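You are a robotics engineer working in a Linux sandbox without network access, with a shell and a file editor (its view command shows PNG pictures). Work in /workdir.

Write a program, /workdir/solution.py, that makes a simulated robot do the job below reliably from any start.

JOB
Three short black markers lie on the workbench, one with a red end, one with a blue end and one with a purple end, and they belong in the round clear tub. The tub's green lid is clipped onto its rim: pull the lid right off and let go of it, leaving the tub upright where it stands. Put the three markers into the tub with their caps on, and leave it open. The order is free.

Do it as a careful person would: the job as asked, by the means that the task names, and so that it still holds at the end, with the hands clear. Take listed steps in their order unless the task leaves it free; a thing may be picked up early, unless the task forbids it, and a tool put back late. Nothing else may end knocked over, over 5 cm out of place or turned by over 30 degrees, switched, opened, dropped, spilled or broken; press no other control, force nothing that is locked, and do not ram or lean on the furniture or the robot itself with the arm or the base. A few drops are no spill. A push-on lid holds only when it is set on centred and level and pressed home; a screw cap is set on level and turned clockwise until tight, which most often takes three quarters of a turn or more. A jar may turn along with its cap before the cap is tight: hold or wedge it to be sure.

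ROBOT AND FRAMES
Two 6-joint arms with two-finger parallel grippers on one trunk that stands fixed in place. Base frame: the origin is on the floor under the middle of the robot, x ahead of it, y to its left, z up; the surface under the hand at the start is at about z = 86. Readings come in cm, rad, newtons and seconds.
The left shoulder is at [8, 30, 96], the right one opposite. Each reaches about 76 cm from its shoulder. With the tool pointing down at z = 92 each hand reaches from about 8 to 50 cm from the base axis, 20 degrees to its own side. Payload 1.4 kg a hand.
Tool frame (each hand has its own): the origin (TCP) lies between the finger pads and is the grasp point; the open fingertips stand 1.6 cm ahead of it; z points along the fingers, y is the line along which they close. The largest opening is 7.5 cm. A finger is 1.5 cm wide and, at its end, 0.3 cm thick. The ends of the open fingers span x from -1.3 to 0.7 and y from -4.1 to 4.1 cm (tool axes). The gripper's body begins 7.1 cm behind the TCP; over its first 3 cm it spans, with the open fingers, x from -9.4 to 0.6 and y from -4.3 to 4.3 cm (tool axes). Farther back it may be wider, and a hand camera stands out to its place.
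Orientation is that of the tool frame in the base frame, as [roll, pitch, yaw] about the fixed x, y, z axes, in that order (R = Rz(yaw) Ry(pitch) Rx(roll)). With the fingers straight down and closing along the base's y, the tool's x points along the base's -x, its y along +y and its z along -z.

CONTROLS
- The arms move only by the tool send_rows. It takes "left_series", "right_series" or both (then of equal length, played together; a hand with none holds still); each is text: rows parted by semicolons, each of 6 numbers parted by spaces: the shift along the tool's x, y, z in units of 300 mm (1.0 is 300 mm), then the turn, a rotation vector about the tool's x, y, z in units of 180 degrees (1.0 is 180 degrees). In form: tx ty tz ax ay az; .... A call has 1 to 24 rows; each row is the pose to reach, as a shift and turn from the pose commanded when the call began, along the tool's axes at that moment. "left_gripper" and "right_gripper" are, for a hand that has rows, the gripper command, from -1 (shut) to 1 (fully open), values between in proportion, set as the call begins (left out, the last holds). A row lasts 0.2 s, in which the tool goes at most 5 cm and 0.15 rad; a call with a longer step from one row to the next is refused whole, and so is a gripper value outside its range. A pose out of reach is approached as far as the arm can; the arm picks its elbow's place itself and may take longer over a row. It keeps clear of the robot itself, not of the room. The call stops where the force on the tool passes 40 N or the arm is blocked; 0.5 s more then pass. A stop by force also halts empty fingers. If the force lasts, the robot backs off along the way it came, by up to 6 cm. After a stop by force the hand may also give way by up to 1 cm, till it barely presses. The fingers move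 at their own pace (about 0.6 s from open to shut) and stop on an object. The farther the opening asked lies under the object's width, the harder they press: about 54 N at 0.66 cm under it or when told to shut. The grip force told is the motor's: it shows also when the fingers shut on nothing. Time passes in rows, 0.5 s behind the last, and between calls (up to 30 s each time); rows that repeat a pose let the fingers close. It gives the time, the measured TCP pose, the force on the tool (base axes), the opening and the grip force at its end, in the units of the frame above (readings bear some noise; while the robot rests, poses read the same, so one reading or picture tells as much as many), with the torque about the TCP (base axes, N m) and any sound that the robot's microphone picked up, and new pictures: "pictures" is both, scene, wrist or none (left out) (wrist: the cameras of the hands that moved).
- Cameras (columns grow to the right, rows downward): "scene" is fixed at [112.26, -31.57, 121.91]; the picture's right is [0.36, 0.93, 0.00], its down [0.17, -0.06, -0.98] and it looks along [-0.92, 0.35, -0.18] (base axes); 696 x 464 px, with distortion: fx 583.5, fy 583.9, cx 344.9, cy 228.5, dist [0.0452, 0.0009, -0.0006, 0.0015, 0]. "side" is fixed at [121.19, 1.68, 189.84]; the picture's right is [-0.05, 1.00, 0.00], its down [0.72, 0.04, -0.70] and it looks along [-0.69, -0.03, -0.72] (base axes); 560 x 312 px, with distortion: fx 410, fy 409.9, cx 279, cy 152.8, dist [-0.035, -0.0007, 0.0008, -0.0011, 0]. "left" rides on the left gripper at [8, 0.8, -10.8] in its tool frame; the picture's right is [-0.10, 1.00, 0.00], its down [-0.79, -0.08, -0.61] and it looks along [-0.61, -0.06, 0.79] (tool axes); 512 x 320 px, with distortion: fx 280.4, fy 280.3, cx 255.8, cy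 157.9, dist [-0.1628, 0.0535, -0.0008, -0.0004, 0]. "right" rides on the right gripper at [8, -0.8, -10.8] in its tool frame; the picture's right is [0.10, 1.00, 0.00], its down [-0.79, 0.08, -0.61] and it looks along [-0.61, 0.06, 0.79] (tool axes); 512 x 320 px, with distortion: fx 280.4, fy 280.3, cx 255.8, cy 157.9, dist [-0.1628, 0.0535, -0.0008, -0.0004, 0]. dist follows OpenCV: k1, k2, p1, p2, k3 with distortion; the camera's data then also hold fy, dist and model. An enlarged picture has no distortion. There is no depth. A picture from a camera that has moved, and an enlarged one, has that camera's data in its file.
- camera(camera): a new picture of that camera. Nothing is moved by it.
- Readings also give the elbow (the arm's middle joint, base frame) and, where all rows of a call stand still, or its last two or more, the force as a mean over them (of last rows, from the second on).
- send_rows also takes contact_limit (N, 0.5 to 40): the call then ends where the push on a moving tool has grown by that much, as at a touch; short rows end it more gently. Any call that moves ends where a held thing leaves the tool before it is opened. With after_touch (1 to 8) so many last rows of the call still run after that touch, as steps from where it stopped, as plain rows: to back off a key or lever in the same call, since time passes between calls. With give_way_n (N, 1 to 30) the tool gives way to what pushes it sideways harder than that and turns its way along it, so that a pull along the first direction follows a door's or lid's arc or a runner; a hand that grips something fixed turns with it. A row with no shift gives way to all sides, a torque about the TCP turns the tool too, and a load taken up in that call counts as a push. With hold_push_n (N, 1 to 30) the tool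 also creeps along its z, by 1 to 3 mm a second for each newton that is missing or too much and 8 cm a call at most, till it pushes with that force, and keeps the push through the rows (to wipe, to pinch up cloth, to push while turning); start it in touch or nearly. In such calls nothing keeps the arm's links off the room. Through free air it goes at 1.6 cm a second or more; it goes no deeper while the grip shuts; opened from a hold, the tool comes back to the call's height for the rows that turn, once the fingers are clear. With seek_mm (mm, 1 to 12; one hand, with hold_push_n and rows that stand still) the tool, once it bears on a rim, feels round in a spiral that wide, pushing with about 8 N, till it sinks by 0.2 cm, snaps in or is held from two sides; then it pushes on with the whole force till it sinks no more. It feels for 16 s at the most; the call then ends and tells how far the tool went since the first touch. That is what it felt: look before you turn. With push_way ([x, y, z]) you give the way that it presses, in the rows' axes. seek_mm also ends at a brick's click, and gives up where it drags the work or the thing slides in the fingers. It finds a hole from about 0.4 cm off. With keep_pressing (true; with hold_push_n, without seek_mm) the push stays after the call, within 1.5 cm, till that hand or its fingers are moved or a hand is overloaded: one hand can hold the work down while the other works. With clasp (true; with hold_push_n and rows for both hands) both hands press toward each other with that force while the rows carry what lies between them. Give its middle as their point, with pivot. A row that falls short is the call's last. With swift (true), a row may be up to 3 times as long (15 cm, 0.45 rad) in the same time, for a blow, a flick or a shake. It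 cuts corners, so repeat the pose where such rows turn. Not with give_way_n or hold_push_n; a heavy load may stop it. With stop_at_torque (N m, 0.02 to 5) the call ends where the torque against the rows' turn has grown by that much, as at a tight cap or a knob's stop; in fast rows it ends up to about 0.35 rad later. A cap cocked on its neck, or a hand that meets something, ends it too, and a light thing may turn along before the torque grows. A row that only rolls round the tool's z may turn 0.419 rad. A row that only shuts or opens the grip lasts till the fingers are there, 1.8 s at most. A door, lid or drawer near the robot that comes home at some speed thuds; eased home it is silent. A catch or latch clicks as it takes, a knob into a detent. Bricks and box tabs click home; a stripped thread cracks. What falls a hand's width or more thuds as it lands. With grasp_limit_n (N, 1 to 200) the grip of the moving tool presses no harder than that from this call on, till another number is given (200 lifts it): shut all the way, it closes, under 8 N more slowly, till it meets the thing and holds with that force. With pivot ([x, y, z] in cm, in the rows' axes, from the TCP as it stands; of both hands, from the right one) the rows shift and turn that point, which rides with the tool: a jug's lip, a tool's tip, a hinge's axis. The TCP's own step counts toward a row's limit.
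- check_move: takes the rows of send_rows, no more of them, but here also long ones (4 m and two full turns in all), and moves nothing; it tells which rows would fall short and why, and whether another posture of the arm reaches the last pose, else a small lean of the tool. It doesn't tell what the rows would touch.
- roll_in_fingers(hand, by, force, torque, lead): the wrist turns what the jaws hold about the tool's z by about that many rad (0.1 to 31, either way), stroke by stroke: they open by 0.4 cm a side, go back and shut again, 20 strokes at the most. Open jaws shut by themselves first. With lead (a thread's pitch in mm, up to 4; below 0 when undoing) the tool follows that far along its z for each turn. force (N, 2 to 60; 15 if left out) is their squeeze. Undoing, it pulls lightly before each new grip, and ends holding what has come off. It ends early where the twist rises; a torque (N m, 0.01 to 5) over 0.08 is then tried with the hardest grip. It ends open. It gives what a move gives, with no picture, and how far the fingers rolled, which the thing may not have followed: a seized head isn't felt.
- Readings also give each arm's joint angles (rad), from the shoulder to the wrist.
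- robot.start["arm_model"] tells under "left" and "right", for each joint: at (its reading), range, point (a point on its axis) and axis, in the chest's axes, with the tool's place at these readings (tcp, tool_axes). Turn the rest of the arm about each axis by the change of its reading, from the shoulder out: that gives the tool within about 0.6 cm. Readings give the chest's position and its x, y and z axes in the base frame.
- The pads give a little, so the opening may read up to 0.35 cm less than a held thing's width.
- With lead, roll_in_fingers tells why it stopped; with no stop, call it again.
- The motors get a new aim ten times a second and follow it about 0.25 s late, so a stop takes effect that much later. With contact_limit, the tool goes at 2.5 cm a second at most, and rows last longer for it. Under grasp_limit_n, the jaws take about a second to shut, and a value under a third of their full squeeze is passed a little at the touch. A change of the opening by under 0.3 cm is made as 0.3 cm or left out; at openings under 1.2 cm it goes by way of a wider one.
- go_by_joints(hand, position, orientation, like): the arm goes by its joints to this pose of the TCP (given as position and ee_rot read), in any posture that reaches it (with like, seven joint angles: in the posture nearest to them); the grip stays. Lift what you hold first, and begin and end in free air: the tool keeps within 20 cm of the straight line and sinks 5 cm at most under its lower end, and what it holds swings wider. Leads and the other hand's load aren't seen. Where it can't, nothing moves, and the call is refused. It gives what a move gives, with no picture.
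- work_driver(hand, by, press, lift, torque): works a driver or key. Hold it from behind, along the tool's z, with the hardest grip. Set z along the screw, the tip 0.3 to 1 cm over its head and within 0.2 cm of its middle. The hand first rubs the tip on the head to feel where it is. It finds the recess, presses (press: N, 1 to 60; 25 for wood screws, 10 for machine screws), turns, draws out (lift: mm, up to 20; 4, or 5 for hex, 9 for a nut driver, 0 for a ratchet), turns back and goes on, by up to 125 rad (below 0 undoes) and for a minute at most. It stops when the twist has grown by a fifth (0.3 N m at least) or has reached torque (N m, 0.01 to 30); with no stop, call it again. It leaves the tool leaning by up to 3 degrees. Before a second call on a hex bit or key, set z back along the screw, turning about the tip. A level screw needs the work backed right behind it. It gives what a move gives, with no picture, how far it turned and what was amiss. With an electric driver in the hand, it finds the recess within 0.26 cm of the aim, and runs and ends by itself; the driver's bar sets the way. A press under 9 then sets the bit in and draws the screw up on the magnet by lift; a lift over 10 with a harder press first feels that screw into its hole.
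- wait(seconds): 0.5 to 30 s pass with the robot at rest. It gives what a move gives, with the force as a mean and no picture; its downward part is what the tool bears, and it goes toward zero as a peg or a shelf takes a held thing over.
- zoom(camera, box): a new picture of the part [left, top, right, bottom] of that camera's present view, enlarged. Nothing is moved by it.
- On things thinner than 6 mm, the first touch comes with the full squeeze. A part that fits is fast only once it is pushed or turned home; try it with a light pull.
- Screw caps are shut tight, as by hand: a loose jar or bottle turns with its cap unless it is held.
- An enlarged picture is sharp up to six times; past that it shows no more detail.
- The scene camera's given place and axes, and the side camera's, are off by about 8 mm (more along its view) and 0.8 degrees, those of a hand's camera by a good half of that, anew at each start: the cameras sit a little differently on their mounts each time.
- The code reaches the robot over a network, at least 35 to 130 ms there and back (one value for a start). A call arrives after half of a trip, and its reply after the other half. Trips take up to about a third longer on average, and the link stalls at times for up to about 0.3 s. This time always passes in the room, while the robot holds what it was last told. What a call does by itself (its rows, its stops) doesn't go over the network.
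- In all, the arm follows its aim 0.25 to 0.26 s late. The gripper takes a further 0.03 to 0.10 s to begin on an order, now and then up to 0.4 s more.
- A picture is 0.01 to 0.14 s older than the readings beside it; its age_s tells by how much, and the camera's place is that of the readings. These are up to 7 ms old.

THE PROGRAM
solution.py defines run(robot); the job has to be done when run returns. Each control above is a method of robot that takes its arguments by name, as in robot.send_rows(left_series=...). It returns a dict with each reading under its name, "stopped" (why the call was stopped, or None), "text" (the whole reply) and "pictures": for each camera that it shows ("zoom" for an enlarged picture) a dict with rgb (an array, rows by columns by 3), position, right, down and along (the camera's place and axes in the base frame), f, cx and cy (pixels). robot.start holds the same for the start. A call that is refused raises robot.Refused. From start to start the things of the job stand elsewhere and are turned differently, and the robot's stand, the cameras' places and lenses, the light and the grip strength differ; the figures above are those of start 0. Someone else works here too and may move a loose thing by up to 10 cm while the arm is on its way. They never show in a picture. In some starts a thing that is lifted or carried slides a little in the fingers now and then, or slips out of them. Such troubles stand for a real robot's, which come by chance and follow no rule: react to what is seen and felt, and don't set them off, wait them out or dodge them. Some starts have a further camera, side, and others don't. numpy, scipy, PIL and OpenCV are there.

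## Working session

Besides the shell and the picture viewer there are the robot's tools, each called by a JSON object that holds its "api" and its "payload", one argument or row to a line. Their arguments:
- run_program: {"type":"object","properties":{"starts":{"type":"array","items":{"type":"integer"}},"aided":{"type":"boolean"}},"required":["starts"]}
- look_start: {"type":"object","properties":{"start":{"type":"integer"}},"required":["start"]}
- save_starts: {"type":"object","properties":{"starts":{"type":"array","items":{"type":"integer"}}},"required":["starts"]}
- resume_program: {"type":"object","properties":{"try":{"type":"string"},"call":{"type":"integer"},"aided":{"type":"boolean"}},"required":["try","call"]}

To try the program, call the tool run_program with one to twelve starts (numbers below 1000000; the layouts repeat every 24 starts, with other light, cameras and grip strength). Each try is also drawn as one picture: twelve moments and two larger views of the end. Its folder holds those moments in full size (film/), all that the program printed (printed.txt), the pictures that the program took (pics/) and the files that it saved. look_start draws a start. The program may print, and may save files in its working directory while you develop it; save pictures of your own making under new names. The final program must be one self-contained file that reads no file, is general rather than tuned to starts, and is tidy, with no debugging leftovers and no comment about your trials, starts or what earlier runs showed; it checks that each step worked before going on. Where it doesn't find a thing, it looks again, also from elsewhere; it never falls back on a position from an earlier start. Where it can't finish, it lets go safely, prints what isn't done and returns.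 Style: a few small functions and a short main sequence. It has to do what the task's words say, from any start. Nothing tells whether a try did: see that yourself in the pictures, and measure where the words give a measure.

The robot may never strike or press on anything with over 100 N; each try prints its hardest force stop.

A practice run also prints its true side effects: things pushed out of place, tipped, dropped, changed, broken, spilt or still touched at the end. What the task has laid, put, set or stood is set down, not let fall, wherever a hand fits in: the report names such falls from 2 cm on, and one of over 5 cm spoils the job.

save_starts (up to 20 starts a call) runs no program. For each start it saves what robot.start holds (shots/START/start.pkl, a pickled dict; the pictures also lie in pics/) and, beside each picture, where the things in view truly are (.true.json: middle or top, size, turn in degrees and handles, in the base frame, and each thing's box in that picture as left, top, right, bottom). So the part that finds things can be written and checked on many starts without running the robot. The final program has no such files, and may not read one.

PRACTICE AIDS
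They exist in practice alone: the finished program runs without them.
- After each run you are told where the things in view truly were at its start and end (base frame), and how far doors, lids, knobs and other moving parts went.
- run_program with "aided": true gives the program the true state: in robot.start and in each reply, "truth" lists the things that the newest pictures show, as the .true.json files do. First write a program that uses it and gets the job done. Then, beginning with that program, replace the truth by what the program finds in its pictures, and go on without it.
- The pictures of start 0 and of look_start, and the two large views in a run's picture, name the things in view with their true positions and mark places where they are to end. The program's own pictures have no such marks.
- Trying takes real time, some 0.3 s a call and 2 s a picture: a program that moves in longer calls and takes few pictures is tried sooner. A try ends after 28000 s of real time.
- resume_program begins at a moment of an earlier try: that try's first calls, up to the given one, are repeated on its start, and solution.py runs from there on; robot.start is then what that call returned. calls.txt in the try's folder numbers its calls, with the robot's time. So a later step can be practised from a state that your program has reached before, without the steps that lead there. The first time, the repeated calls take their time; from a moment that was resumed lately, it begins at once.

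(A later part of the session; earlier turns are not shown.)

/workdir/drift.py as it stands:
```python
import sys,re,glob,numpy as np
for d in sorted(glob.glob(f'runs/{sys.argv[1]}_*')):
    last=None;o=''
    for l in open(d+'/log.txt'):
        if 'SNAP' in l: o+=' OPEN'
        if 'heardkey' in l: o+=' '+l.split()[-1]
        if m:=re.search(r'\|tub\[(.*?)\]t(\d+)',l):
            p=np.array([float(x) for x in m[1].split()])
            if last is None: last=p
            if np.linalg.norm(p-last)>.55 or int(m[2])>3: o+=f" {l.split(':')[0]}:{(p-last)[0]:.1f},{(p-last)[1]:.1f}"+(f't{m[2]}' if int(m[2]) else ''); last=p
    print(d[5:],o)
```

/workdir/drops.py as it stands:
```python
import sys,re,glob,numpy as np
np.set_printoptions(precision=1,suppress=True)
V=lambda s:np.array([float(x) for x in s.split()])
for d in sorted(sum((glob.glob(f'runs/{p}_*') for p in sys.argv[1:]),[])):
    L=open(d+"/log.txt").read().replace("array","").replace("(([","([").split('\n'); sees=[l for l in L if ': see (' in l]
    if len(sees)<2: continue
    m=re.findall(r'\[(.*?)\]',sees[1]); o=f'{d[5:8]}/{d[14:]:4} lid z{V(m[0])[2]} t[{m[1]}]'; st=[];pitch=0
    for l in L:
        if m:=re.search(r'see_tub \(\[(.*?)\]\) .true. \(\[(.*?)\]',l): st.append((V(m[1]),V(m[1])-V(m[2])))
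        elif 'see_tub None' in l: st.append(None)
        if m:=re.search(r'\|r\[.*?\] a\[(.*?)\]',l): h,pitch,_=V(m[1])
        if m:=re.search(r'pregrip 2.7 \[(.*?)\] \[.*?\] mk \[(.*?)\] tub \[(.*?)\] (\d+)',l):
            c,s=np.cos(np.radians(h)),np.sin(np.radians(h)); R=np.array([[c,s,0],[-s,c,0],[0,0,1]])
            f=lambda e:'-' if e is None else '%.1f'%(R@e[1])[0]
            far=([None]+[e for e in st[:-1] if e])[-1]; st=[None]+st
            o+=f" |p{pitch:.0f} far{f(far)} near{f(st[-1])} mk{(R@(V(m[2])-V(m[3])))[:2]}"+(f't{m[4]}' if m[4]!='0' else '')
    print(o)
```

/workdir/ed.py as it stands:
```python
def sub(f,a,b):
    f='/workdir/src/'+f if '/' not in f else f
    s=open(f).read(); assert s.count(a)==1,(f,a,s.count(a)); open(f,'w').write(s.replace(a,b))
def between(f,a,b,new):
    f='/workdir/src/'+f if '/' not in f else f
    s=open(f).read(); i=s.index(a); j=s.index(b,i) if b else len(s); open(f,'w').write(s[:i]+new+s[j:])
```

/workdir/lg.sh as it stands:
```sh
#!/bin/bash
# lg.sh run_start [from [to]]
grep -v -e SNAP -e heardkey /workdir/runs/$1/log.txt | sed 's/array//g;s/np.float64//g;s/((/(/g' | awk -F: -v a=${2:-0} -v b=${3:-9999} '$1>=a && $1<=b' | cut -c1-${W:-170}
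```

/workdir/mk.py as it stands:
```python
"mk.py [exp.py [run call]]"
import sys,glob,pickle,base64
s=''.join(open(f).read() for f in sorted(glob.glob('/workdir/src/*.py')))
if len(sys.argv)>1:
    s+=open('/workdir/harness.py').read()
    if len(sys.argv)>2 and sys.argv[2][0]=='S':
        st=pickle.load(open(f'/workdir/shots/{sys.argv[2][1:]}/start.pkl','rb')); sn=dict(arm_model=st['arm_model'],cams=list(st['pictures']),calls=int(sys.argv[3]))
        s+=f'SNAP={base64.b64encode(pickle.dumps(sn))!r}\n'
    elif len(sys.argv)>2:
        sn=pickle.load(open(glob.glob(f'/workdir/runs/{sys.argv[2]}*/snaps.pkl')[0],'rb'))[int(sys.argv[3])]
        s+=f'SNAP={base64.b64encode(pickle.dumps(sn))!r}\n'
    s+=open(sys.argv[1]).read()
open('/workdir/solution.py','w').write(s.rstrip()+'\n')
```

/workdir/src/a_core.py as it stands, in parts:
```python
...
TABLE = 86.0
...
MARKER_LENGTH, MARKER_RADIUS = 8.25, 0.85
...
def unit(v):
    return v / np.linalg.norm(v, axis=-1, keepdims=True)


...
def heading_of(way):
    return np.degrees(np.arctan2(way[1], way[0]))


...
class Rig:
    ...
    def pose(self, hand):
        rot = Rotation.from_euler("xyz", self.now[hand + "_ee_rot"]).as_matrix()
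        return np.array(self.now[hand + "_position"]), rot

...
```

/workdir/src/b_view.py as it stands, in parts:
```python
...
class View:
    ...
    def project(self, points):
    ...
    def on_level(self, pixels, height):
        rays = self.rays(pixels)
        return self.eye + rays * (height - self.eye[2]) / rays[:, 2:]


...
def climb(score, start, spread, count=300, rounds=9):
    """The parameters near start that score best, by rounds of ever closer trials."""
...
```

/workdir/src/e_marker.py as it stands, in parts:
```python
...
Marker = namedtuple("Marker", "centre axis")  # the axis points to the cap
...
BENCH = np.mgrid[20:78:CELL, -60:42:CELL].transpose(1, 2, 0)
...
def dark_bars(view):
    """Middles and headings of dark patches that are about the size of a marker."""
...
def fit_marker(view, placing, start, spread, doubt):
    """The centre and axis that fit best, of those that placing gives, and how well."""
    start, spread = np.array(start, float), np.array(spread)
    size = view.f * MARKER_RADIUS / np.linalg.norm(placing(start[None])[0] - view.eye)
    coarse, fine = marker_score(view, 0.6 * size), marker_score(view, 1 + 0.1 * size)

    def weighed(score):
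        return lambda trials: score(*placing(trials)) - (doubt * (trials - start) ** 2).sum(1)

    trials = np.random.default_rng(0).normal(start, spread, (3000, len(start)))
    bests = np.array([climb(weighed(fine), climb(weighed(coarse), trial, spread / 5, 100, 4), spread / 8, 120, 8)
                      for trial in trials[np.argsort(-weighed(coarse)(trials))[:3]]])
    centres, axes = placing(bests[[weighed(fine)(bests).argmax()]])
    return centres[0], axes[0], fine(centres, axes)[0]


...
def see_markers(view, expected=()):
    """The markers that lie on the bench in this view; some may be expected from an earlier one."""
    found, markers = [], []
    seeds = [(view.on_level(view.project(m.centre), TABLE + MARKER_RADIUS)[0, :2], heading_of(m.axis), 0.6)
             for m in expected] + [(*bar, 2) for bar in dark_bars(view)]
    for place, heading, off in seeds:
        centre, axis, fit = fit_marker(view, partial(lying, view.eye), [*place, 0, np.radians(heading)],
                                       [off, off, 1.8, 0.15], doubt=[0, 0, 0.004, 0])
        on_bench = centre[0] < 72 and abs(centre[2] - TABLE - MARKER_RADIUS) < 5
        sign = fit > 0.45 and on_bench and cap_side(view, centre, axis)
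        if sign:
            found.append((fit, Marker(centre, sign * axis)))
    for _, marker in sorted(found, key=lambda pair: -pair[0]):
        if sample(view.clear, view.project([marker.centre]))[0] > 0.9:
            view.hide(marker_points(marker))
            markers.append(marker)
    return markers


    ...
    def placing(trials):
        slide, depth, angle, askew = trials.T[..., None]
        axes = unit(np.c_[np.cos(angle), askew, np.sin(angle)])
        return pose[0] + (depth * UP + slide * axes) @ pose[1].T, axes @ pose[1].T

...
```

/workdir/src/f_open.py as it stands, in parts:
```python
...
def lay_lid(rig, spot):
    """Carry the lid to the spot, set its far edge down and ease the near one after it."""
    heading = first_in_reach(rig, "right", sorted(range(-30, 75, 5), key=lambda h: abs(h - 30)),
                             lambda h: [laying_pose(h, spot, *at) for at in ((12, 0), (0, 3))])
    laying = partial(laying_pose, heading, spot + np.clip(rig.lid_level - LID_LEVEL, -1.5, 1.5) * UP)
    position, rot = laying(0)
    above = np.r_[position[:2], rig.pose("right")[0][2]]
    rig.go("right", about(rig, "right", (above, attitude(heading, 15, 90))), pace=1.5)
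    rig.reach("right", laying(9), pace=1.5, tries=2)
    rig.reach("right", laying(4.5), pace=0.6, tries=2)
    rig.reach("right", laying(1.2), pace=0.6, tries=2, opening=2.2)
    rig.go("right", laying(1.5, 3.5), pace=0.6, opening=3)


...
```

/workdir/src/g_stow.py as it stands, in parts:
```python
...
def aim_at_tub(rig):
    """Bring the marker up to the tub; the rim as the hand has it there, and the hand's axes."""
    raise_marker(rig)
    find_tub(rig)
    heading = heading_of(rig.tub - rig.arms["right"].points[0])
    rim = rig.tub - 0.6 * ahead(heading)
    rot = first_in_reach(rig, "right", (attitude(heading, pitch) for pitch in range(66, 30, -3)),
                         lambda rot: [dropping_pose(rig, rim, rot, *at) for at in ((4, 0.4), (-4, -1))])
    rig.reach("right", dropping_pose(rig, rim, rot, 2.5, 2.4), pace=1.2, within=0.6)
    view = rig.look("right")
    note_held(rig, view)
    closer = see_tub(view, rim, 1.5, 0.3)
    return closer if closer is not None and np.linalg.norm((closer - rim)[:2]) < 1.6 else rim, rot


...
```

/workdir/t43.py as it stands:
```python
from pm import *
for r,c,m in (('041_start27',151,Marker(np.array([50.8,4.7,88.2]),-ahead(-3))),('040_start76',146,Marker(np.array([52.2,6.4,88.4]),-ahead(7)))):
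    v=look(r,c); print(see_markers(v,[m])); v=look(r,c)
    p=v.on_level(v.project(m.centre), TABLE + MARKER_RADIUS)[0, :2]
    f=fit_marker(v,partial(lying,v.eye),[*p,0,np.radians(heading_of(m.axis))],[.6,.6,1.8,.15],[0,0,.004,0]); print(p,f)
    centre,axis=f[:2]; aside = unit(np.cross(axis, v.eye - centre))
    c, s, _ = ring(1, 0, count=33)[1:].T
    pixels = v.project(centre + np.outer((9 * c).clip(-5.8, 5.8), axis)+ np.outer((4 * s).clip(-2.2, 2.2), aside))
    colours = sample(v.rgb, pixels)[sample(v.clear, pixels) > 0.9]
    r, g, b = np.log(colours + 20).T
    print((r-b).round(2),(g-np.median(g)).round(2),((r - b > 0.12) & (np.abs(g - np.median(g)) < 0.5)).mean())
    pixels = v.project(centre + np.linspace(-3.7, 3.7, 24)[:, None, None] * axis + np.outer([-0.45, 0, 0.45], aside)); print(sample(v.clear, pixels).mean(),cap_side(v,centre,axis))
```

View /workdir/v/a.png

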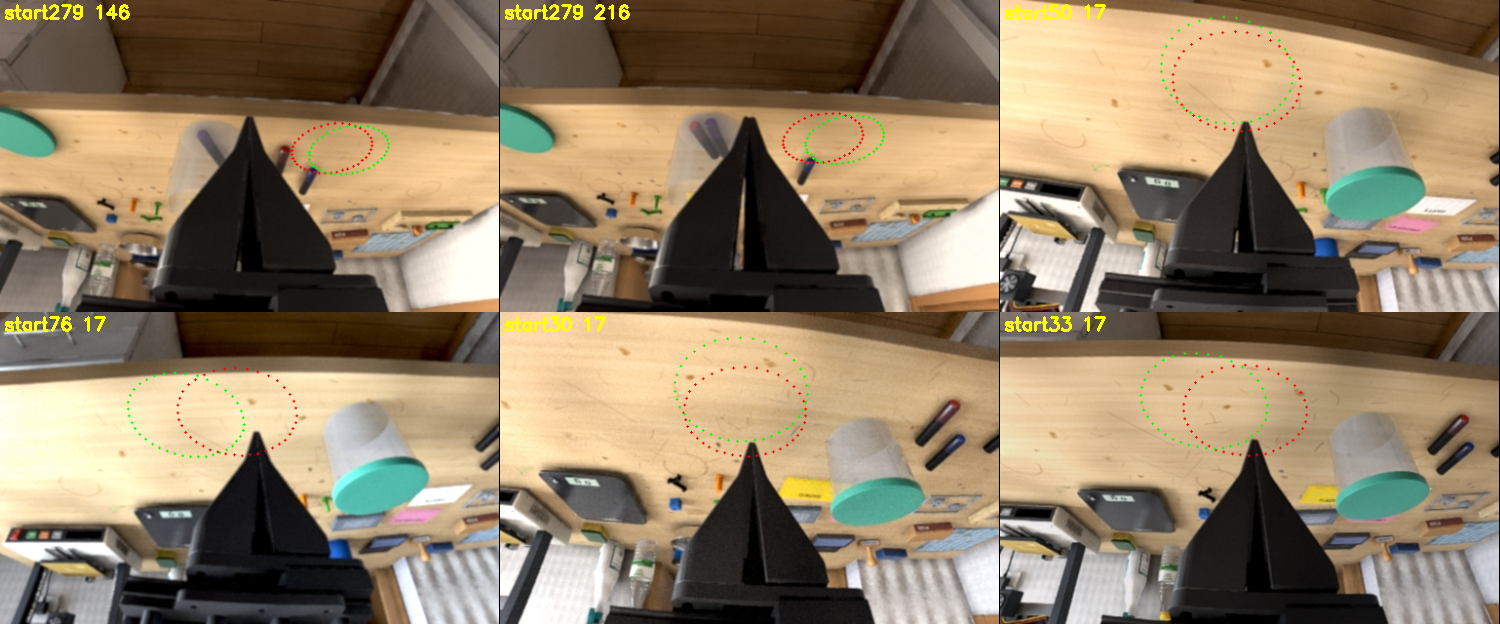

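```bash
cd /workdir && awk 'length>105{print FILENAME":"FNR": "length": "$0}' src/*.py; python - <<'EOF'
import ast,re
s=open('/workdir/solution.py').read(); t=ast.parse(s)
names=[n.name for n in ast.walk(t) if isinstance(n,(ast.FunctionDef,ast.ClassDef))]+[x.id for n in t.body if isinstance(n,ast.Assign) for tg in n.targets for x in ast.walk(tg) if isinstance(x,ast.Name)]
print([n for n in names if len(re.findall(r'\b'+n+r'\b',s))<2])
for f in ast.walk(t):
    if isinstance(f,ast.FunctionDef):
        st={x.id for x in ast.walk(f) if isinstance(x,ast.Name) and isinstance(x.ctx,ast.Store)}|{a.arg for a in f.args.args}
        ld={x.id for x in ast.walk(f) if isinstance(x,ast.Name) and isinstance(x.ctx,ast.Load)}
        if st-ld-{'_'}: print(f.name,st-ld)
print(sorted((f.end_lineno-f.lineno,f.name) for f in ast.walk(t) if isinstance(f,ast.FunctionDef))[-6:])
EOF
```

```text
src/e_marker.py:73: 113:     bests = np.array([climb(weighed(fine), climb(weighed(coarse), trial, spread / 5, 100, 4), spread / 8, 120, 8)
src/e_marker.py:119: 107:     seeds = [(view.on_level(view.project(m.centre), TABLE + MARKER_RADIUS)[0, :2], heading_of(m.axis), 0.6)
src/e_marker.py:154: 106:     tones -= np.median(tones[seen & (np.linalg.norm(BENCH - (wanted[:2] + tub[:2]) / 2, axis=2) < 12)], 0)
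src/g_stow.py:11: 106:     wide = np.where(z < -6, 5.5, opening / 2 + np.interp(-z, [-1.55, 1.2, 4.5, 6], [0.3, 0.75, 2.9, 3.2]))
src/g_stow.py:97: 110:     rig.held[hand] = Marker((marker.centre - position) @ rot * [1, 0, 1], unit(marker.axis @ rot * [1, 0, 1]))
['run']
lay_lid {'rot'}
[(17, 'squeeze'), (19, 'refine_lid'), (21, 'marker_score'), (25, 'fit_lid'), (25, 'open_tub'), (32, 'unclip_lid')]
```

```bash
cd /workdir && python - <<'EOF'
from ed import sub,between
between('e_marker.py','    trials = np.random.default_rng(0).normal','    centres, axes = placing(bests','''    trials = np.random.default_rng(0).normal(start, spread, (3000, len(start)))
    bests = trials[np.argsort(-weighed(coarse)(trials))[:3]]
    for score, *search in ((coarse, spread / 5, 100, 4), (fine, spread / 8, 120, 8)):
        bests = np.array([climb(weighed(score), best, *search) for best in bests])
''')
between('e_marker.py','    seeds = [(view.on_level','    for place, heading, off','''    seeds = [(view.on_level(view.project(centre), TABLE + MARKER_RADIUS)[0, :2], heading_of(axis), 0.6)
             for centre, axis in expected] + [(*bar, 2) for bar in dark_bars(view)]
''')
sub('e_marker.py','''    tones -= np.median(tones[seen & (np.linalg.norm(BENCH - (wanted[:2] + tub[:2]) / 2, axis=2) < 12)], 0)
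''','''    nearby = np.linalg.norm(BENCH - (wanted[:2] + tub[:2]) / 2, axis=2) < 12
    tones -= np.median(tones[seen & nearby], 0)
''')
sub('g_stow.py','''    wide = np.where(z < -6, 5.5, opening / 2 + np.interp(-z, [-1.55, 1.2, 4.5, 6], [0.3, 0.75, 2.9, 3.2]))
''','''    thick = np.interp(-z, [-1.55, 1.2, 4.5, 6], [0.3, 0.75, 2.9, 3.2])
    wide = np.where(z < -6, 5.5, opening / 2 + thick)
''')
sub('g_stow.py','''    rig.held[hand] = Marker((marker.centre - position) @ rot * [1, 0, 1], unit(marker.axis @ rot * [1, 0, 1]))
''','''    centre, axis = [marker.centre - position, marker.axis] @ rot * [1, 0, 1]
    rig.held[hand] = Marker(centre, unit(axis))
''')
sub('f_open.py','''    position, rot = laying(0)
    above = np.r_[position[:2], rig.pose("right")[0][2]]
''','''    above = np.r_[laying(0)[0][:2], rig.pose("right")[0][2]]
''')
sub('g_stow.py','''    return closer if closer is not None and np.linalg.norm((closer - rim)[:2]) < 1.6 else rim, rot
''','''    agrees = closer is not None and np.linalg.norm((closer - rim)[:2]) < 1.6
    return (closer if agrees else rim), rot
''')
EOF
python mk.py; python t43.py | grep Marker; python mk.py x8.py
```

```text
[Marker(centre=array([52.4 ,  5.04, 87.08]), axis=array([-1.  ,  0.05,  0.  ]))]
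[Marker(centre=array([52.52,  6.34, 88.02]), axis=array([-0.99, -0.13,  0.  ]))]
```

{"api": "run_program", "payload": {
  "starts": [34,35,40,45,25,29,31,36],
  "aided": true
}}

```text
start 34: the program ran to its end; ended at 303 s after 167 calls; force stops 0; side effects: none; picture: runs/042_start34/film.png
truly, at the start (base frame, cm): parts tub middle [44.2, -10.6, 91.5], turned 87.0 degrees; mini marker middle [42.3, 0.0, 86.9], turned -90.0 degrees; mini marker middle [48.3, 6.0, 86.9], turned -90.0 degrees; mini marker middle [42.3, 13.0, 86.9], turned -90.0 degrees; marker cap middle [39.3, 13.0, 86.9], turned -90.0 degrees; thick printed peg middle [60.5, -29.5, 87.5], turned -90.0 degrees; parts tub lid middle [44.2, -10.6, 96.7], turned 87.0 degrees; printed peg middle [62.0, -24.5, 87.5], turned -90.0 degrees; marker cap middle [45.3, 6.0, 86.9], turned -90.0 degrees; printed hook middle [63.1, -36.6, 86.4], turned -140.0 degrees; model kit runner middle [66.0, 21.0, 86.3], turned -84.0 degrees; model gear middle [67.5, 24.2, 86.3], turned -84.0 degrees; model wheel middle [64.7, 18.3, 86.3], turned -84.0 degrees; marker cap middle [39.3, 0.0, 86.9], turned -90.0 degrees; index card middle [63.0, -11.5, 86.1], turned -94.0 degrees; printed hook middle [70.1, -27.9, 86.4], turned -65.0 degrees
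truly, at the end (base frame, cm): parts tub middle [45.2, -9.8, 91.5], turned 90.0 degrees; mini marker middle [45.1, -9.8, 88.1], turned 112.0 degrees; mini marker middle [45.3, -8.3, 87.2], turned -79.0 degrees; mini marker middle [46.0, -11.1, 87.2], turned 106.0 degrees; parts tub lid middle [42.2, -28.1, 86.5], turned 65.0 degrees; marker cap middle [43.1, -11.9, 87.2], turned 106.0 degrees; marker cap middle [42.2, -10.5, 87.9], turned 112.0 degrees; marker cap middle [42.4, -8.9, 87.2], turned -79.0 degrees; thick printed peg middle [60.5, -29.5, 87.5], turned -90.0 degrees; printed peg middle [62.0, -24.5, 87.5], turned -90.0 degrees; printed hook middle [63.1, -36.6, 86.4], turned -140.0 degrees; split pin middle [66.0, 41.4, 89.6], turned -90.0 degrees; bent steel tab middle [67.2, 37.0, 88.7], turned to 40.0 degrees (shut -20.0, open 70.0); printed roller middle [67.8, 41.4, 89.5], turned -90.0 degrees; model kit runner middle [66.0, 21.0, 86.3], turned -84.0 degrees; model gear middle [67.5, 24.2, 86.3], turned -84.0 degrees
truly, parts that move: small socket screw turns from 0 (shut) to 200 (open) degrees: 0 at the start, 0 to 0 on the way, 0 at the end; slotted bracket slides from -5 (shut) to 5 (open) mm: 0 at the start, 0 to 0 on the way, 0 at the end; bent steel tab turns from -20 (shut) to 70 (open) degrees: 40 at the start, 40 to 40 on the way, 40 at the end; bench scale tare button slides from 0 (shut) to 2 (open) mm: -0 at the start, -0 to -0 on the way, -0 at the end
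166: done

start 35: the program ran to its end; ended at 455 s after 256 calls; force stops 0; side effects: none; picture: runs/042_start35/film.png
truly, at the start (base frame, cm): parts tub middle [50.1, -22.8, 91.5], turned -17.0 degrees; mini marker middle [52.3, 0.0, 86.9], turned -90.0 degrees; mini marker middle [58.3, 6.0, 86.9], turned -90.0 degrees; mini marker middle [52.3, 13.0, 86.9], turned -90.0 degrees; marker cap middle [49.3, 13.0, 86.9], turned -90.0 degrees; parts tub lid middle [50.1, -22.8, 96.7], turned -17.0 degrees; marker cap middle [55.3, 6.0, 86.9], turned -90.0 degrees; marker cap middle [49.3, 0.0, 86.9], turned -90.0 degrees; thick printed peg middle [70.5, -29.5, 87.5], turned -90.0 degrees; printed peg middle [72.0, -24.5, 87.5], turned -90.0 degrees; printed hook middle [73.1, -36.6, 86.4], turned -140.0 degrees; index card middle [73.5, 3.5, 86.1], turned -87.0 degrees
truly, at the end (base frame, cm): parts tub middle [51.1, -21.9, 91.5], turned -13.0 degrees; mini marker middle [51.2, -22.1, 87.2], turned -77.0 degrees; mini marker middle [51.6, -23.4, 88.3], turned 94.0 degrees; mini marker middle [51.1, -20.4, 87.3], turned 102.0 degrees; marker cap middle [48.7, -23.8, 88.6], turned 94.0 degrees; marker cap middle [48.3, -22.8, 87.2], turned -77.0 degrees; marker cap middle [48.2, -21.0, 87.3], turned 102.0 degrees; parts tub lid middle [51.0, -50.1, 86.5], turned -38.0 degrees; thick printed peg middle [70.5, -29.5, 87.5], turned -90.0 degrees; printed peg middle [72.0, -24.5, 87.5], turned -90.0 degrees
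truly, parts that move: bench scale tare button slides from 0 (shut) to 2 (open) mm: -0 at the start, -0 to -0 on the way, -0 at the end; bent steel tab turns from -20 (shut) to 70 (open) degrees: 40 at the start, 40 to 40 on the way, 40 at the end
255: done

start 40: the program ran to its end; ended at 400 s after 206 calls; force stops 0; side effects: tub/cap on the floor; picture: runs/042_start40/film.png
truly, at the start (base frame, cm): parts tub middle [54.4, -15.3, 91.5], turned -6.0 degrees; mini marker middle [52.3, -5.0, 86.9], turned -90.0 degrees; mini marker middle [58.3, 1.0, 86.9], turned -90.0 degrees; mini marker middle [52.3, 8.0, 86.9], turned -90.0 degrees; parts tub lid middle [54.4, -15.3, 96.7], turned -6.0 degrees; marker cap middle [49.3, 8.0, 86.9], turned -90.0 degrees; marker cap middle [49.3, -5.0, 86.9], turned -90.0 degrees; thick printed peg middle [70.5, -34.5, 87.5], turned -90.0 degrees; printed peg middle [72.0, -29.5, 87.5], turned -90.0 degrees; marker cap middle [55.3, 1.0, 86.9], turned -90.0 degrees; printed hook middle [73.1, -41.6, 86.4], turned -140.0 degrees; index card middle [73.0, -16.5, 86.1], turned -94.0 degrees; printed roller middle [77.8, 36.4, 89.5], turned -90.0 degrees; model gear middle [77.5, 19.2, 86.3], turned -84.0 degrees; model kit runner middle [76.0, 16.0, 86.3], turned -84.0 degrees; model wheel middle [74.7, 13.3, 86.3], turned -84.0 degrees
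truly, at the end (base frame, cm): parts tub middle [51.1, -15.2, 91.5], turned -5.0 degrees; mini marker middle [51.6, -16.4, 88.9], turned -76.0 degrees; mini marker middle [51.4, -14.2, 87.3], turned -90.0 degrees; mini marker middle [51.2, -16.4, 87.2], turned -96.0 degrees; marker cap middle [48.7, -17.1, 88.9], turned -76.0 degrees; marker cap middle [48.2, -16.1, 87.2], turned -96.0 degrees; marker cap middle [48.4, -14.2, 87.3], turned -90.0 degrees; thick printed peg middle [70.5, -34.5, 87.5], turned -90.0 degrees; printed peg middle [72.0, -29.5, 87.5], turned -90.0 degrees
truly, parts that move: bent steel tab turns from -20 (shut) to 70 (open) degrees: 40 at the start, 40 to 40 on the way, 40 at the end
143: setback: the marker is not where it was
158: setback: the marker is not where it was
205: done

start 45: the program ran to its end; ended at 435 s after 237 calls; force stops 0; side effects: none; picture: runs/042_start45/film.png
truly, at the start (base frame, cm): parts tub middle [53.1, -16.6, 91.5], turned 106.0 degrees; mini marker middle [47.3, 10.0, 86.9], turned -90.0 degrees; mini marker middle [53.3, 16.0, 86.9], turned -90.0 degrees; mini marker middle [47.3, 23.0, 86.9], turned -90.0 degrees; marker cap middle [44.3, 23.0, 86.9], turned -90.0 degrees; marker cap middle [50.3, 16.0, 86.9], turned -90.0 degrees; marker cap middle [44.3, 10.0, 86.9], turned -90.0 degrees; parts tub lid middle [53.1, -16.6, 96.7], turned 106.0 degrees; thick printed peg middle [65.5, -19.5, 87.5], turned -90.0 degrees; model wheel middle [69.7, 28.3, 86.3], turned -84.0 degrees; printed peg middle [67.0, -14.5, 87.5], turned -90.0 degrees; model kit runner middle [71.0, 31.0, 86.3], turned -84.0 degrees; model gear middle [72.5, 34.2, 86.3], turned -84.0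 degrees; index card middle [68.5, 13.5, 86.1], turned -87.0 degrees; bench scale tare button middle [67.9, -50.5, 87.9], slid to -0.0 (shut 0.0, open 0.2); bent steel tab middle [72.2, 47.0, 88.7], turned to 40.0 degrees (shut -20.0, open 70.0)
truly, at the end (base frame, cm): parts tub middle [53.7, -15.7, 91.5], turned 103.0 degrees; mini marker middle [54.0, -14.5, 87.2], turned -81.0 degrees; mini marker middle [54.0, -15.8, 88.4], turned -75.0 degrees; mini marker middle [54.4, -16.9, 87.2], turned -74.0 degrees; parts tub lid middle [44.6, -36.7, 86.5], turned 81.0 degrees; marker cap middle [51.1, -16.4, 88.2], turned -75.0 degrees; marker cap middle [51.6, -17.7, 87.2], turned -74.0 degrees; marker cap middle [51.1, -15.0, 87.2], turned -81.0 degrees; thick printed peg middle [65.5, -19.5, 87.5], turned -90.0 degrees; printed hook middle [68.1, -26.6, 86.4], turned -140.0 degrees; model wheel middle [69.7, 28.3, 86.3], turned -84.0 degrees; printed peg middle [67.0, -14.5, 87.5], turned -90.0 degrees; model kit runner middle [71.0, 31.0, 86.3], turned -84.0 degrees; bench scale tare button middle [67.9, -50.5, 87.9], slid to -0.0 (shut 0.0, open 0.2); model gear middle [72.5, 34.2, 86.3], turned -84.0 degrees
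truly, parts that move: bench scale tare button slides from 0 (shut) to 2 (open) mm: -0 at the start, -0 to -0 on the way, -0 at the end; bent steel tab turns from -20 (shut) to 70 (open) degrees: 40 at the start, 40 to 40 on the way, 40 at the end
236: done

start 25: the program ran to its end; ended at 307 s after 179 calls; force stops 0; side effects: none; picture: runs/042_start25/film.png
truly, at the start (base frame, cm): parts tub middle [49.6, -17.3, 91.5], turned 46.0 degrees; mini marker middle [42.3, 0.0, 86.9], turned -90.0 degrees; mini marker middle [48.3, 6.0, 86.9], turned -90.0 degrees; mini marker middle [42.3, 13.0, 86.9], turned -90.0 degrees; marker cap middle [39.3, 13.0, 86.9], turned -90.0 degrees; parts tub lid middle [49.6, -17.3, 96.7], turned 46.0 degrees; thick printed peg middle [60.5, -29.5, 87.5], turned -90.0 degrees; printed peg middle [62.0, -24.5, 87.5], turned -90.0 degrees; printed hook middle [63.1, -36.6, 86.4], turned -140.0 degrees; marker cap middle [45.3, 6.0, 86.9], turned -90.0 degrees; model kit runner middle [66.0, 21.0, 86.3], turned -84.0 degrees; model gear middle [67.5, 24.2, 86.3], turned -84.0 degrees; model wheel middle [64.7, 18.3, 86.3], turned -84.0 degrees; bent steel tab middle [67.2, 37.0, 88.7], turned to 40.0 degrees (shut -20.0, open 70.0); index card middle [63.0, -11.5, 86.1], turned -94.0 degrees; marker cap middle [39.3, 0.0, 86.9], turned -90.0 degrees
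truly, at the end (base frame, cm): parts tub middle [50.6, -16.5, 91.5], turned 41.0 degrees; mini marker middle [50.7, -15.0, 87.2], turned 103.0 degrees; mini marker middle [51.2, -17.8, 87.2], turned -78.0 degrees; mini marker middle [50.9, -16.4, 88.1], turned -77.0 degrees; parts tub lid middle [43.5, -32.9, 86.5], turned 20.0 degrees; marker cap middle [48.3, -18.4, 87.2], turned -78.0 degrees; marker cap middle [48.0, -17.0, 88.2], turned -77.0 degrees; marker cap middle [47.8, -15.7, 87.2], turned 103.0 degrees; thick printed peg middle [60.5, -29.5, 87.5], turned -90.0 degrees; printed peg middle [62.0, -24.5, 87.5], turned -90.0 degrees; printed hook middle [63.1, -36.6, 86.4], turned -140.0 degrees; split pin middle [66.0, 41.4, 89.6], turned -90.0 degrees; bent steel tab middle [67.2, 37.0, 88.7], turned to 40.0 degrees (shut -20.0, open 70.0); printed roller middle [67.8, 41.4, 89.5], turned -90.0 degrees; model kit runner middle [66.0, 21.0, 86.3], turned -84.0 degrees; model gear middle [67.5, 24.2, 86.3], turned -84.0 degrees
truly, parts that move: bent steel tab turns from -20 (shut) to 70 (open) degrees: 40 at the start, 40 to 40 on the way, 40 at the end; bench scale tare button slides from 0 (shut) to 2 (open) mm: -0 at the start, -0 to -0 on the way, -0 at the end; slotted bracket slides from -5 (shut) to 5 (open) mm: 0 at the start, 0 to 0 on the way, 0 at the end; big socket screw turns from 0 (shut) to 200 (open) degrees: 0 at the start, 0 to 0 on the way, 0 at the end
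178: done

start 29: the program ran to its end; ended at 475 s after 261 calls; force stops 0; side effects: none; picture: runs/042_start29/film.png
truly, at the start (base frame, cm): parts tub middle [56.7, -11.8, 91.5], turned -57.0 degrees; mini marker middle [52.3, 0.0, 86.9], turned -90.0 degrees; mini marker middle [58.3, 6.0, 86.9], turned -90.0 degrees; mini marker middle [52.3, 13.0, 86.9], turned -90.0 degrees; marker cap middle [49.3, 13.0, 86.9], turned -90.0 degrees; parts tub lid middle [56.7, -11.8, 96.7], turned -57.0 degrees; marker cap middle [55.3, 6.0, 86.9], turned -90.0 degrees; thick printed peg middle [70.5, -29.5, 87.5], turned -90.0 degrees; marker cap middle [49.3, 0.0, 86.9], turned -90.0 degrees; printed peg middle [72.0, -24.5, 87.5], turned -90.0 degrees; printed hook middle [73.1, -36.6, 86.4], turned -140.0 degrees; model kit runner middle [76.0, 21.0, 86.3], turned -84.0 degrees; model wheel middle [74.7, 18.3, 86.3], turned -84.0 degrees; model gear middle [77.5, 24.2, 86.3], turned -84.0 degrees; index card middle [73.0, -11.5, 86.1], turned -94.0 degrees; printed hook middle [80.1, -27.9, 86.4], turned -65.0 degrees
truly, at the end (base frame, cm): parts tub middle [57.5, -11.1, 91.5], turned -59.0 degrees; mini marker middle [58.4, -12.2, 87.2], turned 111.0 degrees; mini marker middle [57.5, -11.1, 88.2], turned -81.0 degrees; mini marker middle [57.6, -9.7, 87.2], turned -79.0 degrees; parts tub lid middle [50.4, -39.6, 86.5], turned -79.0 degrees; marker cap middle [54.7, -11.9, 87.7], turned -81.0 degrees; marker cap middle [55.6, -13.3, 87.2], turned 112.0 degrees; marker cap middle [54.7, -10.2, 87.2], turned -79.0 degrees; thick printed peg middle [70.5, -29.5, 87.5], turned -90.0 degrees; printed peg middle [72.0, -24.5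, 87.5], turned -90.0 degrees
truly, parts that move: bench scale tare button slides from 0 (shut) to 2 (open) mm: -0 at the start, -0 to -0 on the way, -0 at the end; bent steel tab turns from -20 (shut) to 70 (open) degrees: 40 at the start, 40 to 40 on the way, 40 at the end
220: setback: the marker is not where it was
260: done

start 31: the program ran to its end; ended at 361 s after 189 calls; force stops 0; side effects: none; picture: runs/042_start31/film.png
truly, at the start (base frame, cm): parts tub middle [57.0, -20.2, 91.5], turned -86.0 degrees; mini marker middle [47.3, -5.0, 86.9], turned -90.0 degrees; mini marker middle [53.3, 1.0, 86.9], turned -90.0 degrees; mini marker middle [47.3, 8.0, 86.9], turned -90.0 degrees; parts tub lid middle [57.0, -20.2, 96.7], turned -86.0 degrees; marker cap middle [44.3, 8.0, 86.9], turned -90.0 degrees; marker cap middle [44.3, -5.0, 86.9], turned -90.0 degrees; thick printed peg middle [65.5, -34.5, 87.5], turned -90.0 degrees; printed peg middle [67.0, -29.5, 87.5], turned -90.0 degrees; marker cap middle [50.3, 1.0, 86.9], turned -90.0 degrees; printed hook middle [68.1, -41.6, 86.4], turned -140.0 degrees; index card middle [68.0, -16.5, 86.1], turned -94.0 degrees; model gear middle [72.5, 19.2, 86.3], turned -84.0 degrees; model kit runner middle [71.0, 16.0, 86.3], turned -84.0 degrees; model wheel middle [69.7, 13.3, 86.3], turned -84.0 degrees; printed hook middle [75.1, -32.9, 86.4], turned -65.0 degrees
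truly, at the end (base frame, cm): parts tub middle [58.5, -19.4, 91.5], turned -82.0 degrees; mini marker middle [58.5, -18.6, 87.2], turned -74.0 degrees; mini marker middle [57.4, -17.9, 88.6], turned -12.0 degrees; mini marker middle [59.3, -20.2, 87.2], turned -73.0 degrees; parts tub lid middle [50.0, -46.3, 86.5], turned -104.0 degrees; marker cap middle [55.4, -19.8, 89.6], turned -12.0 degrees; marker cap middle [56.5, -21.1, 87.2], turned -73.0 degrees; marker cap middle [55.7, -19.5, 87.2], turned -74.0 degrees; thick printed peg middle [65.5, -34.5, 87.5], turned -90.0 degrees; printed peg middle [67.0, -29.5, 87.5], turned -90.0 degrees; printed hook middle [68.1, -41.6, 86.4], turned -140.0 degrees; index card middle [68.0, -16.5, 86.1], turned -94.0 degrees; bent steel tab middle [72.2, 32.0, 88.7], turned to 40.0 degrees (shut -20.0, open 70.0); printed roller middle [72.8, 36.4, 89.5], turned -90.0 degrees
truly, parts that move: bent steel tab turns from -20 (shut) to 70 (open) degrees: 40 at the start, 40 to 40 on the way, 40 at the end; bench scale tare button slides from 0 (shut) to 2 (open) mm: -0 at the start, -0 to -0 on the way, -0 at the end
188: done

start 36: the program ran to its end; ended at 322 s after 185 calls; force stops 0; side effects: none; picture: runs/042_start36/film.png
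truly, at the start (base frame, cm): parts tub middle [46.9, -22.7, 91.5], turned -31.0 degrees; mini marker middle [47.3, -5.0, 86.9], turned -90.0 degrees; mini marker middle [53.3, 1.0, 86.9], turned -90.0 degrees; mini marker middle [47.3, 8.0, 86.9], turned -90.0 degrees; parts tub lid middle [46.9, -22.7, 96.7], turned -31.0 degrees; marker cap middle [44.3, 8.0, 86.9], turned -90.0 degrees; marker cap middle [44.3, -5.0, 86.9], turned -90.0 degrees; marker cap middle [50.3, 1.0, 86.9], turned -90.0 degrees; printed roller middle [72.8, 36.4, 89.5], turned -90.0 degrees; model gear middle [72.5, 19.2, 86.3], turned -84.0 degrees; model kit runner middle [71.0, 16.0, 86.3], turned -84.0 degrees; model wheel middle [69.7, 13.3, 86.3], turned -84.0 degrees; thick printed peg middle [65.5, -34.5, 87.5], turned -90.0 degrees; printed peg middle [67.0, -29.5, 87.5], turned -90.0 degrees; slotted bracket middle [73.2, 44.5, 88.2], slid to 0.0 (shut -0.5, open 0.5); printed hook middle [68.1, -41.6, 86.4], turned -140.0 degrees
truly, at the end (base frame, cm): parts tub middle [47.2, -22.2, 91.5], turned -35.0 degrees; mini marker middle [47.8, -20.8, 87.3], turned -97.0 degrees; mini marker middle [47.4, -22.3, 88.2], turned -105.0 degrees; mini marker middle [47.3, -23.7, 87.2], turned -101.0 degrees; marker cap middle [44.4, -21.8, 88.4], turned -105.0 degrees; marker cap middle [44.3, -23.1, 87.2], turned -101.0 degrees; parts tub lid middle [44.2, -41.8, 86.5], turned -65.0 degrees; marker cap middle [44.8, -20.5, 87.3], turned -97.0 degrees; thick printed peg middle [65.5, -34.5, 87.5], turned -90.0 degrees; printed peg middle [67.0, -29.5, 87.5], turned -90.0 degrees; printed hook middle [68.1, -41.6, 86.4], turned -140.0 degrees; index card middle [68.0, -16.5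, 86.1], turned -94.0 degrees; bent steel tab middle [72.2, 32.0, 88.7], turned to 40.0 degrees (shut -20.0, open 70.0); printed roller middle [72.8, 36.4, 89.5], turned -90.0 degrees
truly, parts that move: slotted bracket slides from -5 (shut) to 5 (open) mm: 0 at the start, 0 to 0 on the way, 0 at the end; bent steel tab turns from -20 (shut) to 70 (open) degrees: 40 at the start, 40 to 40 on the way, 40 at the end; bench scale tare button slides from 0 (shut) to 2 (open) mm: -0 at the start, -0 to -0 on the way, -0 at the end
184: done
```

```bash
cd /workdir; python drift.py 042; python drops.py 042; grep -n heardkey runs/042_start40/log.txt; W=200 ./lg.sh 042_start40 48 85
```

```text
042_start25  27:0.3,0.5 'pop' 60:0.7,0.3 OPEN
042_start29  'pop' 59:0.6,0.6 OPEN
042_start31  27:0.5,0.3 'pop' 67:0.9,0.5 OPEN 'thud'
042_start34  34:0.4,-0.6 'pop' 57:0.5,0.9 OPEN
042_start35  'pop' 62:0.8,0.7 OPEN
042_start36  'pop' 63:0.3,0.5 OPEN
042_start40  'pop' 47:-0.6,0.4 57:0.7,0.7 58:0.5,0.5 'thud' OPEN 97:-2.4,-0.8 133:-0.7,-0.2 191:-0.8,-0.4
042_start45  'pop' 57:0.7,0.6 OPEN
042/25   lid z97.1 t[-0 -1] |p63 far1.2 near0.5 mk[-0.1  0.1] |p63 far1.2 near0.6 mk[-0.   0.2] |p63 far1.1 near0.6 mk[0.2 0. ]
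042/29   lid z96.8 t[-1 2] |p51 far1.1 near0.5 mk[ 0.2 -0.4] |p48 far1.0 near0.4 mk[-0.4 -0.2] |p48 far1.0 near0.6 mk[ 0.  -0.2]
042/31   lid z97.7 t[-4 -2] |p48 far1.3 near0.4 mk[0. 0.] |p51 far1.2 near0.5 mk[-0.  -0.1] |p51 far1.4 near0.4 mk[-0.  -0.2]
042/34   lid z96.8 t[-1 2] |p66 far1.3 near0.4 mk[-0.  -0.1] |p66 far1.3 near0.5 mk[-0.  -0.2] |p66 far1.4 near0.4 mk[ 0.2 -0.1]
042/35   lid z97.0 t[-4 -1] |p66 far0.7 near0.5 mk[ 0.2 -0. ] |p65 far0.8 near0.4 mk[0.5 0. ] |p66 far0.8 near0.4 mk[-0.  -0.2]
042/36   lid z96.3 t[-2 3] |p66 far1.6 near0.3 mk[-0.  -0.3] |p66 far1.7 near0.3 mk[-0.3 -0.4] |p66 far1.8 near0.3 mk[-0.3 -0.4]
042/40   lid z95.1 t[4 -2] |p60 far-1.1 near0.4 mk[-0.  -0.4] |p65 far-1.0 near0.4 mk[-1.1 -0.2] |p67 far-0.9 near0.4 mk[-0.6 -0.1]
042/45   lid z95.7 t[-0 2] |p57 far1.0 near0.6 mk[-1.  -0.3] |p60 far1.0 near0.5 mk[-0.4 -0.2] |p60 far0.9 near0.4 mk[-0.3 -0.3]
30:43: heardkey 'pop'
48:66: heardkey 'thud'
48: m[0 -0.1 0.5]|l[55.8 -1.4 101.9] a[-92 1 2] f[0 -1 -3] o2.1|tub[53.8 -14.9 91.5]t0|lid[53.8 -14.9 96.8]t0
49: m[0.1 -0 -0.9]|l[30.9 32 103.9] a[-1 73 -0] f[2 -1 3] o2.1|tub[53.8 -14.9 91.5]t0|lid[53.8 -14.9 96.8]t0
51: m[-0 -0.1 -0.3]|r[42.3 -22.5 104.6] a[49 16 2] f[3 -1 0] o0.0|tub[53.8 -14.9 91.5]t0|lid[53.8 -14.9 96.8]t0
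52: see ([53.7 -14.4 96 ]) ([4 -3]))
53: m[-0.2 0 0.3]|r[44.5 -19.5 97.8] a[50 16 4] f[0 -1 1] o4.5|tub[53.8 -14.9 91.5]t0|lid[53.8 -14.9 96.8]t0
54: see ([54.3 -14.8 95.7]) ([4 -3]))
55: m[-0.1 -0 -0.2]|r[48.9 -21.2 96.6] a[49 15 2] f[-2 1 0] o3.1|tub[53.8 -14.9 91.5]t0|lid[53.8 -14.9 96.8]t0
56: m[-0 0.1 -0.2]|r[50.2 -19.8 96.6] a[50 15 2] f[-3 -1 0] o3.1|tub[54.1 -14.7 91.5]t0|lid[54.0 -14.7 96.8]t0
57: m[0.1 0 0.2]|r[50.6 -19.3 97.2] a[49 16 3] f[0 -0 -3] o3.1|tub[54.5 -14.2 91.5]t0|lid[54.5 -14.1 96.8]t0
58: m[-0 -0.1 0.1]|r[51.1 -18.8 98.5] a[50 15 3] f[-1 -0 -3] o3.1|tub[55.0 -13.7 91.5]t0|lid[55.1 -13.6 97.2]t5
59: grip right 1.02 28.0
60: m[-0.1 0 0.2]|r[51.5 -19.1 102.2] a[50 15 3] f[0 1 -2] o1.0|tub[55.0 -13.7 91.5]t0|lid[55.5 -13.5 101.2]t11
61: m[0.3 -0 -0.2]|r[41.2 -44.4 102.4] a[30 15 -0] f[0 2 1] o1.0|tub[55.0 -13.7 91.5]t0|lid[46.5 -41.1 100.5]t13
62: m[-0 0 0.4]|r[41.5 -44.5 94.5] a[31 30 1] f[-2 2 1] o1.0|tub[55.0 -13.7 91.5]t0|lid[46.2 -41.6 90.8]t28
63: m[-0.3 0.1 -0.3]|r[41.8 -44.6 90.7] a[30 29 -1] f[-0 -2 3] o1.1|tub[55.0 -13.7 91.5]t0|lid[46.9 -41.4 88.1]t16
65: m[-0.7 0.2 -2 ]|r[42.2 -44.6 89.1] a[30 26 0] f[-3 -2 15] o2.1|tub[55.0 -13.7 91.5]t0|lid[47.0 -41.2 86.6]t1
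66: m[1.4 -0.4 5.2]|r[37 -45.8 82.2] a[30 40 1] f[0 0 2] o3.0|tub[55.0 -13.7 91.5]t0|lid[47.0 -41.2 86.6]t1
67: m[-0.3 0.3 0 ]|r[37.3 -46.1 102.4] a[30 40 1] f[0 1 -2] o3.0|tub[55.0 -13.7 91.5]t0|lid[47.0 -41.2 86.6]t1
68: m[-0.3 0.1 -0.5]|r[31.3 -32.1 103.5] a[1 71 0] f[2 -1 2] o3.0|tub[55.0 -13.7 91.5]t0|lid[47.0 -41.2 86.6]t1
69: m[0 0.1 0.1]|r[42.4 -18.9 106.8] a[16 71 -0] f[-4 -2 -3] o0.0|tub[55.0 -13.7 91.5]t0|lid[47.0 -41.2 86.6]t1
70: see None
71: m[0 -0.1 -0.1]|r[38.4 -10.6 107 ] a[17 67 -0] f[1 -0 0] o0.0|tub[55.0 -13.7 91.5]t0|lid[47.0 -41.2 86.6]t1
72: see_tub ([54.3 -14.3 95.2]) 'true' ([55 -13.7 97 ]))
73: m[-0.2 -0.3 -0 ]|r[31.2 -5.7 107 ] a[16 65 0] f[3 2 2] o0.0|tub[55.0 -13.7 91.5]t0|lid[47.0 -41.2 86.6]t1
74: see_markers [([52 7.6 83.7]) -4 ([52.3 8 86.9])) ([58.1 0.2 83 ]) -2 ([58.3 1 86.9])) ([52 -5.9 83.3]) -2 ([52.3 -5 86.9]))]
74: choose_grasp ([58.1 0.2 83 ]) ('right' -1 52 10 0))
75: m[0.1 0.2 -0.1]|r[49.4 -1.4 102.5] a[7 53 -0] f[-8 -6 -5] o0.0|tub[55.0 -13.7 91.5]t0|lid[47.0 -41.2 86.6]t1
76: m[0 -0.2 -1 ]|r[49.4 -1.1 91.6] a[8 51 1] f[4 5 2] o5.5|tub[55.0 -13.7 91.5]t0|lid[47.0 -41.2 86.6]t1
77: see_markers [([53 8.4 85.4]) -6 ([52.3 8 86.9])) ([59.9 0.8 84.5]) -3 ([58.3 1 86.9])) ([52.9 -5.7 85 ]) 0 ([52.3 -5 86.9]))]
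80: m[-0.2 0.1 -0.1]|r[57 0.1 88.3] a[7 52 0] f[7 5 0] o3.9|tub[55.0 -13.7 91.5]t0|lid[47.0 -41.2 86.6]t1
81: see_markers [([59.4 0.5 85.5]) -3 ([58.3 1 86.9]))]
83: m[-0 -0.1 -0.1]|r[58.5 0.2 88 ] a[7 52 -0] f[-6 -3 -1] o3.9|tub[55.0 -13.7 91.5]t0|lid[47.0 -41.2 86.6]t1
84: m[-0.1 -0.2 -0.2]|r[59.5 0.4 87 ] a[8 51 0] f[-7 -4 -1] o3.9|tub[55.0 -13.7 91.5]t0|lid[47.0 -41.2 86.6]t1
```

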